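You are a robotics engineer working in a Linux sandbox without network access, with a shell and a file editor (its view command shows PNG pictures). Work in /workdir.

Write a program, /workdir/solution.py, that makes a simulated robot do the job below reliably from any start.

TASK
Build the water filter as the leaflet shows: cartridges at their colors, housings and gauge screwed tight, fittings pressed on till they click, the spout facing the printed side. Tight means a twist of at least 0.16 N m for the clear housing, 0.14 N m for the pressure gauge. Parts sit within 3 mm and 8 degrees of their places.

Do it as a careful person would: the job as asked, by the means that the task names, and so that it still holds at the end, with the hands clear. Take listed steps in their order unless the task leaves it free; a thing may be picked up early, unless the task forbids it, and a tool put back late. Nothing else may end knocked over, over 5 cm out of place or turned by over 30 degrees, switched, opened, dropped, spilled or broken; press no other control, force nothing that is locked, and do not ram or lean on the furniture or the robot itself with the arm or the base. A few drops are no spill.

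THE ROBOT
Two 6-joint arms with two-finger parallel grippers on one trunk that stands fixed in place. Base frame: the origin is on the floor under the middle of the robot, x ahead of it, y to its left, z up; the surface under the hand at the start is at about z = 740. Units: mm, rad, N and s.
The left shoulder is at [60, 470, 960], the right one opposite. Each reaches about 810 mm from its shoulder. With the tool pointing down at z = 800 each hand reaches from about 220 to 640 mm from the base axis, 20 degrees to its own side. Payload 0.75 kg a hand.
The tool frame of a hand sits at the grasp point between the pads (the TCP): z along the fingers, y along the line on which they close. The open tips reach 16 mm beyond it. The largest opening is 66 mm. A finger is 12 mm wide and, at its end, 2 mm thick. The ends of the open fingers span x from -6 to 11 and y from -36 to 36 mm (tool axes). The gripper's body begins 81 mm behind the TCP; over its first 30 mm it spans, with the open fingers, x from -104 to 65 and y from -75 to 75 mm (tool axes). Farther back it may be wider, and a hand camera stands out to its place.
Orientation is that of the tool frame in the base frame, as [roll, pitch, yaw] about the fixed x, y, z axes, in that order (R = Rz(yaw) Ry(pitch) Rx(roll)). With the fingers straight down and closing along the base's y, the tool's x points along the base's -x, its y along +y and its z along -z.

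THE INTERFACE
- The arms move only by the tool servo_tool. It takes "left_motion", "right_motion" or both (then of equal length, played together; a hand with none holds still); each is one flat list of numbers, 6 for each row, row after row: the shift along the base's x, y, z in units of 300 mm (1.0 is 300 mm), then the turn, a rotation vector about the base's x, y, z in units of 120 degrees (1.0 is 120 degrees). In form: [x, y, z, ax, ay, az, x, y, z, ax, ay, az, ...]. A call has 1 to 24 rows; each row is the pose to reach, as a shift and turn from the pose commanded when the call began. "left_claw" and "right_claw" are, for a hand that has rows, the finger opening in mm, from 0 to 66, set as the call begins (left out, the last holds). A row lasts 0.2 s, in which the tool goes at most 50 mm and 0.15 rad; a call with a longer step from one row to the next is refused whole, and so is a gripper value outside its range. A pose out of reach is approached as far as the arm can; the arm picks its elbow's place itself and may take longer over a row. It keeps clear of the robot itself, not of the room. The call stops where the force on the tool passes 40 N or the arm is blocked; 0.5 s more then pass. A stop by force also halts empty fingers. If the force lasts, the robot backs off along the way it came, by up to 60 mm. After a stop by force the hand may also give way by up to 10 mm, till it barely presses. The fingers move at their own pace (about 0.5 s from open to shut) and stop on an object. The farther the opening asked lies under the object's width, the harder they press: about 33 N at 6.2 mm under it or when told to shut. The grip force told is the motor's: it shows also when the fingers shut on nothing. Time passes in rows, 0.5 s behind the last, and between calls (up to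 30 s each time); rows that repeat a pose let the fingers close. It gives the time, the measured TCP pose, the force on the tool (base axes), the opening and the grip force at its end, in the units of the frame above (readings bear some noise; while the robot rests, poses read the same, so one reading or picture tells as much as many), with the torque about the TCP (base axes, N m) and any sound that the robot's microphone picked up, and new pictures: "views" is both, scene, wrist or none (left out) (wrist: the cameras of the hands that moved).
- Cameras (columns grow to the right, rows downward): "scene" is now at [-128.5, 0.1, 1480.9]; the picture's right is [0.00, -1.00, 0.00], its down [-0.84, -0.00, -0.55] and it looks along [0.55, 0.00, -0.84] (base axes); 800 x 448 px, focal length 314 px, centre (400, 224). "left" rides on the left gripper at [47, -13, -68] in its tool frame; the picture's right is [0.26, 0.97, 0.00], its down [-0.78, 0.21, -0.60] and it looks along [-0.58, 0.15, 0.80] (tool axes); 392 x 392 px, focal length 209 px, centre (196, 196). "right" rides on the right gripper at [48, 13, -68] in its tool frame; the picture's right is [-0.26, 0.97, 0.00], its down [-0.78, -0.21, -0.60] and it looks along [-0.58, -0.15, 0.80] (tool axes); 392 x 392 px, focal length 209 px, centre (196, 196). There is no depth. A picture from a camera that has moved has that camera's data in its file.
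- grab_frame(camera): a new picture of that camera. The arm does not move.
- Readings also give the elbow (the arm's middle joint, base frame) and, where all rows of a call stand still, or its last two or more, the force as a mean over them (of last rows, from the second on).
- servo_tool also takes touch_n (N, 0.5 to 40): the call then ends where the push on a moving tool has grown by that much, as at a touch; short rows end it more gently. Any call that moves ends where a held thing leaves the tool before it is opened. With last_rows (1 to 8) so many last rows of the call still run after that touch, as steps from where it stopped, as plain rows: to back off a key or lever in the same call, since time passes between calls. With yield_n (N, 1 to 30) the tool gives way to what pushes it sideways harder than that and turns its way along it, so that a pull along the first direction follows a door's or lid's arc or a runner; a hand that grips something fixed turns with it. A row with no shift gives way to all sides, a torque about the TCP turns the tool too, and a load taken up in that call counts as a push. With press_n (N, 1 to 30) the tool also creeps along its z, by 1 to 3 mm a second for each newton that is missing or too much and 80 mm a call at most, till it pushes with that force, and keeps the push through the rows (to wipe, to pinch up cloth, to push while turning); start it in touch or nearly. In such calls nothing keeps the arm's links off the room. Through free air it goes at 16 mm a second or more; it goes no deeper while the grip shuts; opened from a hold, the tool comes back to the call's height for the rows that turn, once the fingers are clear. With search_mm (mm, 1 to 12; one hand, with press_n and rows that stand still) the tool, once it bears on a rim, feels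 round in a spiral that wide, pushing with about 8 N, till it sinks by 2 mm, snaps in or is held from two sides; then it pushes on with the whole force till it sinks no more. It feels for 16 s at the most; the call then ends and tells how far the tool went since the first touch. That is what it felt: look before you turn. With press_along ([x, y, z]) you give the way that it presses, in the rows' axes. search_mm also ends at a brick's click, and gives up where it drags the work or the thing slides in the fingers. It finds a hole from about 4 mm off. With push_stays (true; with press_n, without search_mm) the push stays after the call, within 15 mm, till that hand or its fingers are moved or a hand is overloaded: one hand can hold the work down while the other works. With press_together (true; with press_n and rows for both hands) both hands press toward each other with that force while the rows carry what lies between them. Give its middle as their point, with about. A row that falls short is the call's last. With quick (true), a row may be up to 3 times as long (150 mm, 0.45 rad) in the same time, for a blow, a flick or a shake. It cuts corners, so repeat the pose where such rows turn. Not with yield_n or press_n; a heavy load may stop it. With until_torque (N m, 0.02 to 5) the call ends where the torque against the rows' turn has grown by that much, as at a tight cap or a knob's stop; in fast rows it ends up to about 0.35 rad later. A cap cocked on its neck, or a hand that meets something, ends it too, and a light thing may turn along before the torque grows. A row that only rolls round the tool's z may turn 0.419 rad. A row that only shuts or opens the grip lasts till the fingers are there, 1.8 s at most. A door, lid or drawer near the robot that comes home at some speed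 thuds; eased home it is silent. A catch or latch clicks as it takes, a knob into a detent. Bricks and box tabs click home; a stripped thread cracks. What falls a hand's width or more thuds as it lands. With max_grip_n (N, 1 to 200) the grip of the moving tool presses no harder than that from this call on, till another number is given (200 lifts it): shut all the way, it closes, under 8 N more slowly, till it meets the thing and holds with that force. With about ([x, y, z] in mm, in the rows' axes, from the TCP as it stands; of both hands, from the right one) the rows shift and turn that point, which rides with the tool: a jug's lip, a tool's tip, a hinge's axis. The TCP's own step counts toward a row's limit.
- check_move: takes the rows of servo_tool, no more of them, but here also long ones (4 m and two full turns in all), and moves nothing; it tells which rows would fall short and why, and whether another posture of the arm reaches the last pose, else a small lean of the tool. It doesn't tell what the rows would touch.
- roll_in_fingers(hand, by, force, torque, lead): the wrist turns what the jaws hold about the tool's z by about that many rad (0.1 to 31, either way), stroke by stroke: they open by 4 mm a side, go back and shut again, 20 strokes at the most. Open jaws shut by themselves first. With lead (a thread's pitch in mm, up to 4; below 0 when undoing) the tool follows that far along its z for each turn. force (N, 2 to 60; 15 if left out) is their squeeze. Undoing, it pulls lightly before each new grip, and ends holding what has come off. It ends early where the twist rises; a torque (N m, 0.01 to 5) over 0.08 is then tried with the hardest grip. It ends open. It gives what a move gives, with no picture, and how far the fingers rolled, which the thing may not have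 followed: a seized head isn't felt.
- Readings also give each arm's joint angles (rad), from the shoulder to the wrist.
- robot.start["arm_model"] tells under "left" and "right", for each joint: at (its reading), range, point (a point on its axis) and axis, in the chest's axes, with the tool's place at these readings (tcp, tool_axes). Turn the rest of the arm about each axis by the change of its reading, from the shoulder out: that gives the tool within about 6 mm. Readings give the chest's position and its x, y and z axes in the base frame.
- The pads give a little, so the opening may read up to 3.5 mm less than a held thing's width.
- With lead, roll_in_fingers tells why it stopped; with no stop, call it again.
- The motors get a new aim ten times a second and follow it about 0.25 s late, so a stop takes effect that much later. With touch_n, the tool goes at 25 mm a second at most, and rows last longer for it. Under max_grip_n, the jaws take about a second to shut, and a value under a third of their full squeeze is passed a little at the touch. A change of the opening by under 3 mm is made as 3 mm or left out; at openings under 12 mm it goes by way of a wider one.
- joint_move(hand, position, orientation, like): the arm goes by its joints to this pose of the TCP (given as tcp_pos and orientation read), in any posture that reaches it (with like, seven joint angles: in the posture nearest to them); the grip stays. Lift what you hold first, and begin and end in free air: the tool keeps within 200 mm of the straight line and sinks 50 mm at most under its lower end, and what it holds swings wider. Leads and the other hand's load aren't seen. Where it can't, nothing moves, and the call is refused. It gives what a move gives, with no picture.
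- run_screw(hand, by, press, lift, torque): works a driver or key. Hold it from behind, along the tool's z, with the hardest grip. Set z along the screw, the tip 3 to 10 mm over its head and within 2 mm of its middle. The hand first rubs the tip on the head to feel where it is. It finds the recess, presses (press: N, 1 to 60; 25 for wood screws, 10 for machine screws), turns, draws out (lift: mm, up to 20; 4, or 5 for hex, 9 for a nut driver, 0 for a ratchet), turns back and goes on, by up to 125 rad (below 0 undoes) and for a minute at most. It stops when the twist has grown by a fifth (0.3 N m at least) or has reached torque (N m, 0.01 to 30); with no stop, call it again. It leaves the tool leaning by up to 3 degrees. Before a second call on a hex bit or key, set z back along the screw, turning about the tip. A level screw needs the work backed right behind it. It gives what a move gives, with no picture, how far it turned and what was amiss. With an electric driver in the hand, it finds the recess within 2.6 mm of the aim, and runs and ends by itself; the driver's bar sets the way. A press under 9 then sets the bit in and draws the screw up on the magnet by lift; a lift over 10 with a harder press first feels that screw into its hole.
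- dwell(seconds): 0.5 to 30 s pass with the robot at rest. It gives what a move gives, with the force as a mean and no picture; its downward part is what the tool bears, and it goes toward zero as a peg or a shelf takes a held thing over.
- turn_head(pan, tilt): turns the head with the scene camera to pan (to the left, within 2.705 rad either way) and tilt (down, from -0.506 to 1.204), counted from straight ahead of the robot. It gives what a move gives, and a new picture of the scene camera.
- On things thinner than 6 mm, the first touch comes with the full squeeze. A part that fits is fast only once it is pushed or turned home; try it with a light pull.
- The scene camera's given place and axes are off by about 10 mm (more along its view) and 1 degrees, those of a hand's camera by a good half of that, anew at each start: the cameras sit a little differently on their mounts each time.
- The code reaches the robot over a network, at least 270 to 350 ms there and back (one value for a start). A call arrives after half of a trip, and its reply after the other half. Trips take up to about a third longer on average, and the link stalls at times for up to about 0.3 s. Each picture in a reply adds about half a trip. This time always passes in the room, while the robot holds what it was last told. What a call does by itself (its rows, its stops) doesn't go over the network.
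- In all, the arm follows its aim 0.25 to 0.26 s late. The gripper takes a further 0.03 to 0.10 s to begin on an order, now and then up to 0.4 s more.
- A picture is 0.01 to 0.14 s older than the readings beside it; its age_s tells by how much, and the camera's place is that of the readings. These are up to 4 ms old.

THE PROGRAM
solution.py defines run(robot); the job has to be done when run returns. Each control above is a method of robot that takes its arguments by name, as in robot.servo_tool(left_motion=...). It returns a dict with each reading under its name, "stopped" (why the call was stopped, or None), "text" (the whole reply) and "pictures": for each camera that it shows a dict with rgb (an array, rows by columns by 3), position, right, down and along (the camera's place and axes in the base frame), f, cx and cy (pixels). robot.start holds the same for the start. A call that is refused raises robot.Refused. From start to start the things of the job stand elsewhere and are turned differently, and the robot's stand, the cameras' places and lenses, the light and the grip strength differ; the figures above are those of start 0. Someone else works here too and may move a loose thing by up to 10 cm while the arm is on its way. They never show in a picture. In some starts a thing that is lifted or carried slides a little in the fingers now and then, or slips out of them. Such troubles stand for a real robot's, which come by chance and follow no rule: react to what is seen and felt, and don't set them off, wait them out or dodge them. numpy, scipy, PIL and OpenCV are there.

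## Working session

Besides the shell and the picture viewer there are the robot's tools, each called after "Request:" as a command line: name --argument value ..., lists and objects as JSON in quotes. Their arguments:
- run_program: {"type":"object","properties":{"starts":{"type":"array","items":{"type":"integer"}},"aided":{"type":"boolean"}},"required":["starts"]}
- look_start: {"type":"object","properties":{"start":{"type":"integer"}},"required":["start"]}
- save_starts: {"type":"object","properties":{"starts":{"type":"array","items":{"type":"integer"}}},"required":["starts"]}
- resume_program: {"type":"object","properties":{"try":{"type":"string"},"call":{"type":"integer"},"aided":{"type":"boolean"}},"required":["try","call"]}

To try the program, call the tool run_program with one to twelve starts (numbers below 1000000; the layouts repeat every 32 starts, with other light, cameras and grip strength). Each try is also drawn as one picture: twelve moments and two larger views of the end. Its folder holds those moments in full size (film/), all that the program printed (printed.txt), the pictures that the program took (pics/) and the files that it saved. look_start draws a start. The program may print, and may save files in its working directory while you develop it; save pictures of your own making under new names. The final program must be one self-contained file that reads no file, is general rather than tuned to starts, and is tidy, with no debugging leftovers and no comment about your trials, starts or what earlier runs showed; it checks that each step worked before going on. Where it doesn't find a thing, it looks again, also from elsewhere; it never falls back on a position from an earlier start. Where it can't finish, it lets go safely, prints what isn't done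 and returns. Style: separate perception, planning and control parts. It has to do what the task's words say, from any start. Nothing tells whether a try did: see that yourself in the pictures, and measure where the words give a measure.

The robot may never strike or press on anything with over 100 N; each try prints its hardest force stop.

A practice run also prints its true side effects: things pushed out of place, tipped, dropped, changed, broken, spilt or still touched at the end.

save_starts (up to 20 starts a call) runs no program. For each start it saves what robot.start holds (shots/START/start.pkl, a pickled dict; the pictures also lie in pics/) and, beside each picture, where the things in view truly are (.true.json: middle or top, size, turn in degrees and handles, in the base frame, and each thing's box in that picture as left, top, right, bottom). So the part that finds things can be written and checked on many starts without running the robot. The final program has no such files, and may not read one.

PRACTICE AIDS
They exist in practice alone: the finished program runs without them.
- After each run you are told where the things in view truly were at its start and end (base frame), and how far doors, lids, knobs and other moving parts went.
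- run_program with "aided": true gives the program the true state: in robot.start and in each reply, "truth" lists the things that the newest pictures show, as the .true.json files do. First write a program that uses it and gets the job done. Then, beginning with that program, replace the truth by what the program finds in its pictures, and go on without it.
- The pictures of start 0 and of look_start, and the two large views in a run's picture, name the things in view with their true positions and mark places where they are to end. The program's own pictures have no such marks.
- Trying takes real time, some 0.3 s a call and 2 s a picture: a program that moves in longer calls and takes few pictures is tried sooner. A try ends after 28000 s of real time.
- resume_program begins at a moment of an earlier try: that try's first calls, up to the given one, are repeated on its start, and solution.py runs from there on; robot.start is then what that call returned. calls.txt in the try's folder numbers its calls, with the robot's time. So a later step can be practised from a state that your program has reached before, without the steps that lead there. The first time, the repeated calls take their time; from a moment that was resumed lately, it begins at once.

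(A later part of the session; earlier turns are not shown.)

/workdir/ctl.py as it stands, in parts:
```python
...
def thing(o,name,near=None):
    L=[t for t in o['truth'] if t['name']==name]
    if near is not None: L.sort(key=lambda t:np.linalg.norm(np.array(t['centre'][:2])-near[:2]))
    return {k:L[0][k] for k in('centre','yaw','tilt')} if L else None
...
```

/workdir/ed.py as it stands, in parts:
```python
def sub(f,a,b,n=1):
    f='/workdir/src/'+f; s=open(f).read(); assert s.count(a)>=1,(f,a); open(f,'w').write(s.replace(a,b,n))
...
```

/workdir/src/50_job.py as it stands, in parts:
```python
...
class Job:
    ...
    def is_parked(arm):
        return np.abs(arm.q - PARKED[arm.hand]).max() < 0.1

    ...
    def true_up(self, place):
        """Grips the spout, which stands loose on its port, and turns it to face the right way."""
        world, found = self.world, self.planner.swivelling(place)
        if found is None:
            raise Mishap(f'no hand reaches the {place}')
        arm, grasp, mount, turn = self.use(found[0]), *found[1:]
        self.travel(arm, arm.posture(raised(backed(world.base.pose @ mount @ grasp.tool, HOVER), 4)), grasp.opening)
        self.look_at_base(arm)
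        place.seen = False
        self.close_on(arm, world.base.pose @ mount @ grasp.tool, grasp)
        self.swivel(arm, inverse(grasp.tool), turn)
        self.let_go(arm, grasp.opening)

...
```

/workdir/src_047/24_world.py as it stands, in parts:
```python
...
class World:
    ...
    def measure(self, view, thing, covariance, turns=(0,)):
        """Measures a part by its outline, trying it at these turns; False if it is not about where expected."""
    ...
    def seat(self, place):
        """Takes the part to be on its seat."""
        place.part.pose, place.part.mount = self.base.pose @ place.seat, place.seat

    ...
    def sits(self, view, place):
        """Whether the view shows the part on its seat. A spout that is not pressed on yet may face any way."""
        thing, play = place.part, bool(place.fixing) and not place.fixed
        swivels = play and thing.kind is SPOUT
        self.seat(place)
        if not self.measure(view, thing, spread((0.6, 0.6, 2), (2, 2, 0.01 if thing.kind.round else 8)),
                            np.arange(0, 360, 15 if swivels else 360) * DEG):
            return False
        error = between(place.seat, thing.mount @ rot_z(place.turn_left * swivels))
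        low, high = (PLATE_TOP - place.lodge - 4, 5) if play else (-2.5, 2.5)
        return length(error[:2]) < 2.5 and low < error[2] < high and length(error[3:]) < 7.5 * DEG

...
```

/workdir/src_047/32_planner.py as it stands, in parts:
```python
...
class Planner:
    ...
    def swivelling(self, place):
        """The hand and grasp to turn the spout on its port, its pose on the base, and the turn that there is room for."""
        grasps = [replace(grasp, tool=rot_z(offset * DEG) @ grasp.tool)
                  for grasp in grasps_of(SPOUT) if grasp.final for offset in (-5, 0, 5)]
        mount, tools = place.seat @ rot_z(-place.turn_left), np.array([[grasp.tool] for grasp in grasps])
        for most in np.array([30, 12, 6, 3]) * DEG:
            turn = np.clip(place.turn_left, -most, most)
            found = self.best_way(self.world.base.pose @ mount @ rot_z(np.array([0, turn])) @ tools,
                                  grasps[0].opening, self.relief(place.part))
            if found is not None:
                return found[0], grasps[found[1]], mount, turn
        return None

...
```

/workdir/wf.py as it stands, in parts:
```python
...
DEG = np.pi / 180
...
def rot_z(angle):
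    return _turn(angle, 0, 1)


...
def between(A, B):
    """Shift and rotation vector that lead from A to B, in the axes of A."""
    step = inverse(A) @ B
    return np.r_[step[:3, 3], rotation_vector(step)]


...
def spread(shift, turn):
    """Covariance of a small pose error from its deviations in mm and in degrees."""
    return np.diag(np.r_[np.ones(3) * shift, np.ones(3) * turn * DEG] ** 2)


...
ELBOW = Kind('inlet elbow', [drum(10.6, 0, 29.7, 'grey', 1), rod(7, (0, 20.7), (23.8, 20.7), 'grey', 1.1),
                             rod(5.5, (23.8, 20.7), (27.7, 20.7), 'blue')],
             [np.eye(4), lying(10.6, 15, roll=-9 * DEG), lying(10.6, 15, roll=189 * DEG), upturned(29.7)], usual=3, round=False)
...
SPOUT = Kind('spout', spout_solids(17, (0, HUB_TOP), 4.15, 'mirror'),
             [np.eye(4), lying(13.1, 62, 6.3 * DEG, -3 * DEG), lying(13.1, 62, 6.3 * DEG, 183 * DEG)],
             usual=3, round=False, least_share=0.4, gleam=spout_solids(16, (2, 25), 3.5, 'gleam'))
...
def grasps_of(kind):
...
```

Request:
resume_program --try "050_start143" --call 185 --aided true

```text
start 143: the program ran to its end; ended at 475 s after 3 calls; force stops 0; side effects: none; picture: runs/056_start143/film.png
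truly, at the start (base frame, mm): filter base middle [389.0, 25.0, 775.0], turned -85.0 degrees; rubber seal middle [254.0, 138.0, 744.0], turned 90.0 degrees; white cartridge middle [489.0, 358.0, 785.0], turned 5.0 degrees; blue centering cap middle [249.0, -38.0, 748.0], turned -164.0 degrees; rubber seal middle [338.0, 282.0, 744.0], turned -156.0 degrees; black cartridge middle [516.0, 516.0, 785.0], turned 87.0 degrees; blue centering cap middle [428.0, 237.0, 748.0], turned 22.0 degrees; rubber seal middle [283.0, 376.0, 744.0], turned -114.0 degrees; orange cartridge middle [519.0, 253.0, 785.0], turned -68.0 degrees; blue centering cap middle [235.0, 82.0, 748.0], turned 88.0 degrees; inlet elbow middle [239.0, -187.0, 749.0], turned 96.0 degrees; red port cap middle [528.0, -24.0, 749.0], turned 28.0 degrees; green flow knob middle [532.0, -200.0, 751.0], turned -150.0 degrees; pressure gauge middle [354.0, -305.0, 756.0], turned 163.0 degrees; clear housing middle [423.0, -221.0, 768.0], turned 173.0 degrees; clear housing middle [535.0, -363.0, 768.0], turned -43.0 degrees
truly, at the end (base frame, mm): filter base middle [367.0, 24.0, 775.0], turned -83.0 degrees; rubber seal middle [254.0, 138.0, 744.0], turned 90.0 degrees; white cartridge middle [489.0, 358.0, 785.0], turned 5.0 degrees; blue centering cap middle [249.0, -38.0, 748.0], turned -164.0 degrees; rubber seal middle [338.0, 282.0, 744.0], turned -156.0 degrees; black cartridge middle [516.0, 516.0, 785.0], turned 87.0 degrees; blue centering cap middle [428.0, 237.0, 748.0], turned 22.0 degrees; rubber seal middle [283.0, 376.0, 744.0], turned -114.0 degrees; orange cartridge middle [519.0, 253.0, 785.0], turned -68.0 degrees; blue centering cap middle [235.0, 82.0, 748.0], turned 88.0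 degrees; inlet elbow middle [305.0, 150.0, 782.0], turned -69.0 degrees; pressure gauge middle [354.0, -305.0, 756.0], turned 163.0 degrees; clear housing middle [423.0, -221.0, 768.0], turned 173.0 degrees; clear housing middle [535.0, -363.0, 768.0], turned -43.0 degrees; chrome spout middle [240.0, -400.0, 752.0], turned 94.0 degrees; leaflet middle [705.0, 93.0, 873.0], turned -96.0 degrees
left [('filter base', [367.0, 24.0, 775.0], -83.0, 0), ('inlet elbow', [305.0, 150.0, 782.0], -69.0, 0)]
right [('filter base', [367.0, 24.0, 775.0], -83.0, 0), ('inlet elbow', [305.0, 150.0, 782.0], -69.0, 0)]
[('filter base', [367.0, 24.0, 775.0], -83.0, 0), ('inlet elbow', [305.0, 150.0, 782.0], -69.0, 0)]
```

```bash
cd /workdir; cat src/40_control.py; grep -h -B0 -A4 '^    press ' runs/04[4567]*/t.txt | grep -E 'press|measure.*elbow' | grep -B1 'measure.*elbow' | grep -v '^--' | awk '/press/{p=$2} /measure/{printf "%s:%s ", p, $NF}'
```

```text
# ========================================================================================= control

class Mishap(Exception):
    """A step did not go as it should."""


class Overload(Mishap):
    """The robot stopped at its force limit; in a stretched arm, friction makes up most of that force."""


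TROUBLES = Mishap, ValueError, RuntimeError, cv2.error


class Link:
    """The connection to the robot, its newest reading, and whether a click was heard."""

    def __init__(self, robot):
        self.robot, self.reading, self.clicked = robot, robot.start, False

    def call(self, control, **arguments):
        try:
            self.reading = getattr(self.robot, control)(**arguments)
        except self.robot.Refused as refusal:
            raise Mishap(f'{control} was refused: {refusal}')
        self.clicked |= any(word in str(self.reading.get('heard', '')) for word in ('snap', 'click'))
        return self.reading

    def overview(self):
        return self.call('turn_head', pan=0.0, tilt=0.87)


STIFFNESS = np.array([220, 220, 380, 66, 200, 10.4])
HAUL_LEADS = np.array([6, 0.85, 0.75, 8, 3, 5.5]) * DEG
EVERY_JOINT = np.ones(6)


class Arm:
    """One soft arm. A joint moves only once its command is beyond the edge of a band of friction around it.

    Poses are true tool poses; `point` is the point of the tool frame that has to be exact.
    """

    def __init__(self, link, hand, calibration):
        self.link, self.hand, self.calibration = link, hand, calibration
        self.bias, self.drag = np.zeros((2, 6)), 5.0
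        self.resync()

    def read(self, name):
        return self.link.reading[f'{self.hand}_{name}']

    @property
    def q(self):
        return joint_reading(self.link.reading, self.hand)

    @property
    def tool(self):
        return self.calibration.tool(self.hand, self.q)

    @property
    def width(self):
        return self.read('gripper_width')

    def posture(self, T):
        q = self.calibration.joints(self.hand, T)
        if not ((q > JOINT_LOW) & (q < JOINT_HIGH)).all():
            raise Mishap('a pose is out of reach')
        return q

    def error(self, T, point):
        tool = self.tool
        return np.r_[carry(T, point) - carry(tool, point), rotation_vector(T @ inverse(tool))]

    def edge(self, q, direction):
        """How far the commands lead the joints when these just slide in the given directions (0: rest mid-band)."""
        weight = gravity_torques(q)
        middle = weight * (0, -0.16, -0.09, -0.56, -0.3, 0) + (0, -0.17, 0, 0, 0, 0)
        half = np.array([0.16, 0.5 + 0.08 * abs(weight[1]), 0.44, 0.15, 0.22, 0.21])
        return (middle + direction * half) * DEG + self.bias[0] * (1 - direction) / 2 + self.bias[1] * (1 + direction) / 2

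    def bearing(self):
        """The upward force on the tool, from the torque of the shoulder, less that joint's friction on the way down."""
        axes, origins, frames = joint_axes(self.q)
        return -axes[1] @ np.cross(origins[3], self.read('ft_force')) / length(frames[-1][:2, 3]) - self.drag

    # ---- commands

    def resync(self):
        """Makes the robot's commanded pose a known one, at which the arm rests."""
        self.command = self.q + self.edge(self.q, 0 * EVERY_JOINT)
        T = SHOULDER[self.hand] @ forward(self.command)
        self.link.call('joint_move', hand=self.hand, position=T[:3, 3].tolist(),
                       orientation=Rotation.from_matrix(T[:3, :3]).as_euler('xyz').tolist(),
                       like=np.insert(self.command * JOINT_SIGN[self.hand], 2, 0).tolist())

    @staticmethod
    def subdivide(commands):
        """The rows that lead through the commands without a step that is too long."""
        rows = []
        for start, end in zip(commands, commands[1:]):
            most_turn, count = (0.4 if np.allclose(start[:5], end[:5], 0, 1e-9) else 0.14), 1
            while True:
                poses = forward(np.linspace(start, end, count + 1))
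                steps = np.array([between(A, B) for A, B in zip(poses, poses[1:])])
                excess = max(length(steps[:, :3]).max() / 45, length(steps[:, 3:]).max() / most_turn,
                             np.abs(end - start).max() / count / 0.4)
                if excess <= 1:
                    break
                count = int(count * excess) + 1
            rows += list(np.linspace(start, end, count + 1)[1:])
        return rows

    def send(self, commands, claw=None, **options):
        """Plays joint commands. False if a torque limit ended them."""
        rows = self.subdivide([self.command, *commands])
        if claw is not None:
            options[self.hand + '_claw'] = float(claw)
        while rows:
            count, start = len(rows) if len(rows) <= 24 else 18, forward(self.command)
            motion = [np.r_[(T - start)[:3, 3] / 300, rotation_vector(T @ inverse(start)) / (120 * DEG)]
                      for T in forward(rows[:count])]
            reading = self.link.call('servo_tool', **{self.hand + '_motion': np.ravel(motion).tolist()}, **options)
            self.command, rows = rows[count - 1], rows[count:]
            if reading['stopped'] or 'out of reach' in reading['text']:
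                miss = between(forward(self.command), forward(self.q))
                self.resync()
                if 'the torque grew' in str(reading['stopped']):
                    return False
                if 'passed its limit' in str(reading['stopped']):
                    raise Overload(reading['stopped'])
                if reading['stopped'] or length(miss[:3]) > 20 or length(miss[3:]) > 0.2:
                    raise Mishap(reading['stopped'] or 'a pose is out of reach')
        return True

    def follow(self, postures, **options):
        """Goes through free air by way of these postures, and learns about friction from where it ends."""
        start = self.q
        steps = np.diff([start, *postures], axis=0)
        commands = [q + self.edge(q, (step / max(0.04 * np.abs(step).max(), 0.02 * DEG)).clip(-1, 1))
                    for q, step in zip(postures, steps)]
        self.send(commands + commands[-1:], **options)
        last, direction = steps[-1], np.sign(steps[-1])
        miss = self.command - self.q - self.edge(self.q, direction)
        sliding = np.abs(last) > max(0.15 * DEG, 0.04 * np.abs(last).max())
        for joint in np.flatnonzero(sliding & (np.abs(miss) < 0.6 * DEG)):
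            self.bias[int(last[joint] > 0), joint] += 0.15 * miss[joint]
        self.bias = self.bias.clip(-0.35 * DEG, 0.35 * DEG)
        if last[1] > 0.2 * DEG and self.q[1] - start[1] > DEG:
            self.drag += 0.3 * self.bearing()

    def line(self, T, step=12.0, **options):
        start = self.tool
        change = between(start, T)
        count = int(max(length(change[:3]) / step, length(change[3:]) / 0.12)) + 1
        self.follow([self.posture(blend(start, T, share)) for share in np.linspace(0, 1, count + 1)[1:]], **options)

    def relax(self):
        self.send([self.q + self.edge(self.q, 0 * EVERY_JOINT)])

    def photograph(self):
        self.send([self.command], views='wrist')
        return self.link.reading

    def grip(self, force):
        self.send([self.command] * (4 if force > 100 else 8 if force > 8 else 14), claw=0, max_grip_n=force)

    def open(self, opening):
        self.send([self.command] * 3, claw=opening, max_grip_n=200)

    def roll(self, angle, pace, **options):
        count = int(abs(angle) / pace) + 1
        return self.send(self.command + np.outer(np.linspace(0, angle, count + 1)[1:], np.eye(6)[5]), **options)

    def strain(self, q, force, point):
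        """The command at which the tool, standing at q, presses with the force.

        The elbow rests mid-band, as its friction would read as a large force.
        """
        lead = jacobian(q, point)[:3].T @ force / 1000 / STIFFNESS
        return q + self.edge(q, (lead / (0.3 * DEG)).clip(-1, 1) * (1, 1, 0, 1, 1, 1)) + lead

    def twisting(self):
        """The torque (N m) with which the wrist's last joint pulls beyond its friction."""
        return STIFFNESS[5] * (self.command - self.q - self.edge(self.q, EVERY_JOINT))[5]

    # ---- fine motion

    def correction(self, J, wanted, reluctance, joints):
        """The joint motion that gives the wanted one, preferring joints that are about to slide, and the lead it needs."""
        q, count = self.q, len(joints)
        lead = self.command - q
        slack = np.r_[(self.edge(q, EVERY_JOINT) - lead)[joints], (lead - self.edge(q, -EVERY_JOINT))[joints]].clip(0)
        penalty = np.diag(1 / np.tile(reluctance, 2) / DEG + slack / (0.37 * DEG) ** 2)
        both = nnls(np.vstack([np.hstack([J, -J]), penalty]), np.r_[wanted, np.zeros(2 * count)], maxiter=500)[0]
        motion = both[:count] - both[count:]
        lead = np.where(motion > 0, slack[:count], -slack[count:]) * np.where(np.abs(motion) > 0.3 * DEG, 1, 0.7)
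        return np.where(np.abs(motion) > 0.02 * DEG, 0.8 * motion + lead, 0)

    def nudge(self, T, point):
        weights = 1 / np.array([0.3, 0.3, 0.7, 0.5 * DEG, 0.5 * DEG, 0.7 * DEG])
        self.send([self.command + self.correction(jacobian(self.q, point) * weights[:, None], self.error(T, point) * weights,
                                                  np.full(6, 1.5), np.arange(6))])

    def settle(self, T, point, tolerance=0.7, tries=8):
        for _ in range(tries):
            if length(self.error(T, point) / (1, 1, 2, 1.7 * DEG, 1.7 * DEG, 2.5 * DEG)) < tolerance:
                break
            self.nudge(T, point)

    def glide(self, T, point, step=3.0, limit=4.0):
        """Creeps straight down to T until it meets something; gives the height that is left."""
        left = -self.error(T, point)[2]
        for _ in range(12 + int(left)):
            if left < 0.6:
                break
            self.nudge(raised(T, max(0, left - step)), point)
            before, left = left, -self.error(T, point)[2]
            if before - left < 0.3 * min(step, before) and self.bearing() > limit:
                break
        return left

    def line_up(self, T, point):
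        """Sets all joints but the shoulder so that the shoulder alone will bring the tool down to T."""
        weights, others = 1 / np.array([0.2, 0.2, 0.6 * DEG, 0.6 * DEG, DEG]), np.array([0, 2, 3, 4, 5])
        for _ in range(14):
            q = self.q
            resting = (q + self.edge(q, 0 * EVERY_JOINT))[2]
            for _ in range(3):
                q[1] += (carry(T, point) - carry(self.calibration.tool(self.hand, q), point))[2] / jacobian(q, point)[2, 1]
            tool, J, command = self.calibration.tool(self.hand, q), jacobian(q, point), self.command.copy()
            error = np.r_[(carry(T, point) - carry(tool, point))[:2], rotation_vector(T @ inverse(tool))]
            if length(error[:2]) > 0.4 or length(error[2:4]) > 1.2 * DEG:
                J = np.delete(J - np.outer(J[:, 1], J[2] / J[2, 1]), 2, 0)[:, others]
                command[others] += self.correction(J * weights[:, None], error * weights, (0.7, 0.4, 1.5, 1.5, 1.5), others)
            elif abs(command[2] - resting) < 0.15 * DEG:
                break
            if command[2] == self.command[2]:
                command[2] = resting
            self.send([command])

    def sink(self, T, point, step=2.0, limit=4.0):
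        """Lowers the tool by the shoulder alone to the height of T, until it meets something; gives the height left."""
        left = -self.error(T, point)[2]
        for _ in range(30):
            if left < 0.5:
                break
            q, command = self.q, self.command.copy()
            command[1] = max(command[1], (q + self.edge(q, EVERY_JOINT))[1] - 0.1 * DEG)
            command[1] -= min(left, step) / jacobian(q, point)[2, 1]
            self.send([command])
            before, left = left, -self.error(T, point)[2]
            if before - left < 0.3 * min(step, before) and self.bearing() > limit:
                break
        return left

    def enter(self, T, point, depth, limit):
        """Passes through T, exactly just below it, and goes on down by `depth`; gives the depth that is left."""
        self.line(raised(T, 5), 5)
        self.line_up(raised(T, -1), point)
        return self.sink(raised(T, -depth), point, limit=limit)

    def haul(self, poses):
        """Pulls something heavy along the tool poses, taking most of its weight off the table meanwhile."""
        start, lift, stops = self.tool, jacobian(self.q, PAD)[:3].T @ (0, 0, 5) / 1000 / STIFFNESS, 0
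        lead = lift
        for T in raised(np.array([start, start, *poses, poses[-1]]), 2):
            q = self.posture(T)
            command = q + self.edge(q, ((q - self.q) / (0.3 * DEG)).clip(-1, 1)) + lead
            try:
                self.send(np.linspace(self.command, command, 4 + int(abs(q - self.q)[2] / (0.7 * DEG)))[1:])
                lead = (lead + 0.5 * (q - self.q)).clip(-HAUL_LEADS, HAUL_LEADS)
            except Overload:
                lead, stops = lift, stops + 1
                if stops > 3:
                    raise
        self.line(poses[-1])
True:-1 True:0 True:2 True:-1 True:-1 True:0 True:0 True:0 True:1 True:-1 False:-1 True:-1 True:-1 False:0 True:0 True:8 True:1 True:1 True:0 True:0 True:0 True:1 True:-1 True:-1 True:1 True:0 
```

```bash
cd /workdir; grep -n 'SPOUT\|ELBOW' src/24_world.py src/32_planner.py src/50_job.py; cat ed.py
```

```text
src/24_world.py:317:        swivels = play and thing.kind is SPOUT
src/24_world.py:337:        for pivot, sag, roll in SLIPS + ROLLS * (thing.kind is ELBOW):
src/32_planner.py:94:        wobble = 8.0 * (kind is SPOUT and rest == 0)
src/32_planner.py:180:                  for grasp in grasps_of(SPOUT) if grasp.final for offset in (-5, 0, 5)]
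src/32_planner.py:305:            if place.kind is SPOUT:
src/32_planner.py:306:                tools = [rot_z(turn * DEG) @ grasp.tool for grasp in grasps_of(SPOUT) for turn in (-8, 0, 8)
src/50_job.py:386:        elif place.kind is SPOUT and abs(place.turn_left) > 3 * DEG:
src/50_job.py:431:            if place.kind is ELBOW and abs(twisted) > 2.5 * DEG and not self.link.clicked:
src/50_job.py:436:        if place.fixing == 'press' and place.kind is not SPOUT:
src/50_job.py:490:        at_hand = [self.look(arm) for arm in self.arms.values() if not self.is_parked(arm) and place.kind is not SPOUT]
def sub(f,a,b,n=1):
    f='/workdir/src/'+f; s=open(f).read(); assert s.count(a)>=1,(f,a); open(f,'w').write(s.replace(a,b,n))
def span(f,a,b,new):
    f='/workdir/src/'+f; s=open(f).read(); i=s.index(a); j=s.index(b,i) if b else len(s); open(f,'w').write(s[:i]+new+s[j:])
```

```bash
cd /workdir; cp -r src src_050; python3 - <<'EOF'
from ed import *
sub('24_world.py','''A spout that is not pressed on yet may face any way."""''','''A fitting that is not pressed on yet may face any way."""''')
sub('24_world.py','''        swivels = play and thing.kind is SPOUT
        self.seat(place)
        if not self.measure(view, thing, spread((0.6, 0.6, 2), (2, 2, 0.01 if thing.kind.round else 8)),
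                            np.arange(0, 360, 15 if swivels else 360) * DEG):
            return False
        error = between(place.seat, thing.mount @ rot_z(place.turn_left * swivels))
''','''        turn_doubt, turn_step = (0.01, 360) if thing.kind.round else (8, 15)
        self.seat(place)
        if not self.measure(view, thing, spread((0.6, 0.6, 2), (2, 2, turn_doubt)), np.arange(0, 360, turn_step) * DEG):
            return False
        error = between(place.seat, thing.mount @ rot_z(place.turn_left * play))
''')
sub('32_planner.py','to turn the spout on its port','to turn a fitting on its port')
sub('32_planner.py','for grasp in grasps_of(SPOUT) if grasp.final for offset','for grasp in grasps_of(place.kind) if grasp.final for offset')
sub('50_job.py','elif place.kind is SPOUT and abs(place.turn_left) > 3 * DEG:','elif not place.kind.round and abs(place.turn_left) > 3 * DEG:')
sub('50_job.py','if not self.is_parked(arm) and place.kind is not SPOUT]','if not self.is_parked(arm) and place.kind.round]')
sub('50_job.py','"""Grips the spout, which stands loose on its port, and turns it to face the right way."""','"""Grips a fitting that stands loose on its port, and turns it to face the right way."""')
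EOF
cat > x_elbow.py <<'EOF'

def SETUP(job):
    adv, ins = job.advance, job.insert
    k = int(_os.getcwd().split('start')[-1])
    def insert(load, place, turn):
        err = [14, -14, 8, -8, 25, -25, 5, -5, 40, -40, 11, -11][k % 12] * DEG
        say('ERR', err / DEG)
        place.yaw += err; job.press = lambda *a: None
        try: ins(load, place, turn)
        finally: place.yaw -= err; del job.press
    job.insert = insert
    job.advance = lambda place: place.kind is not ELBOW or adv(place)
EOF
python3 build.py dbg x_elbow.py
```

```text
(no output)
```

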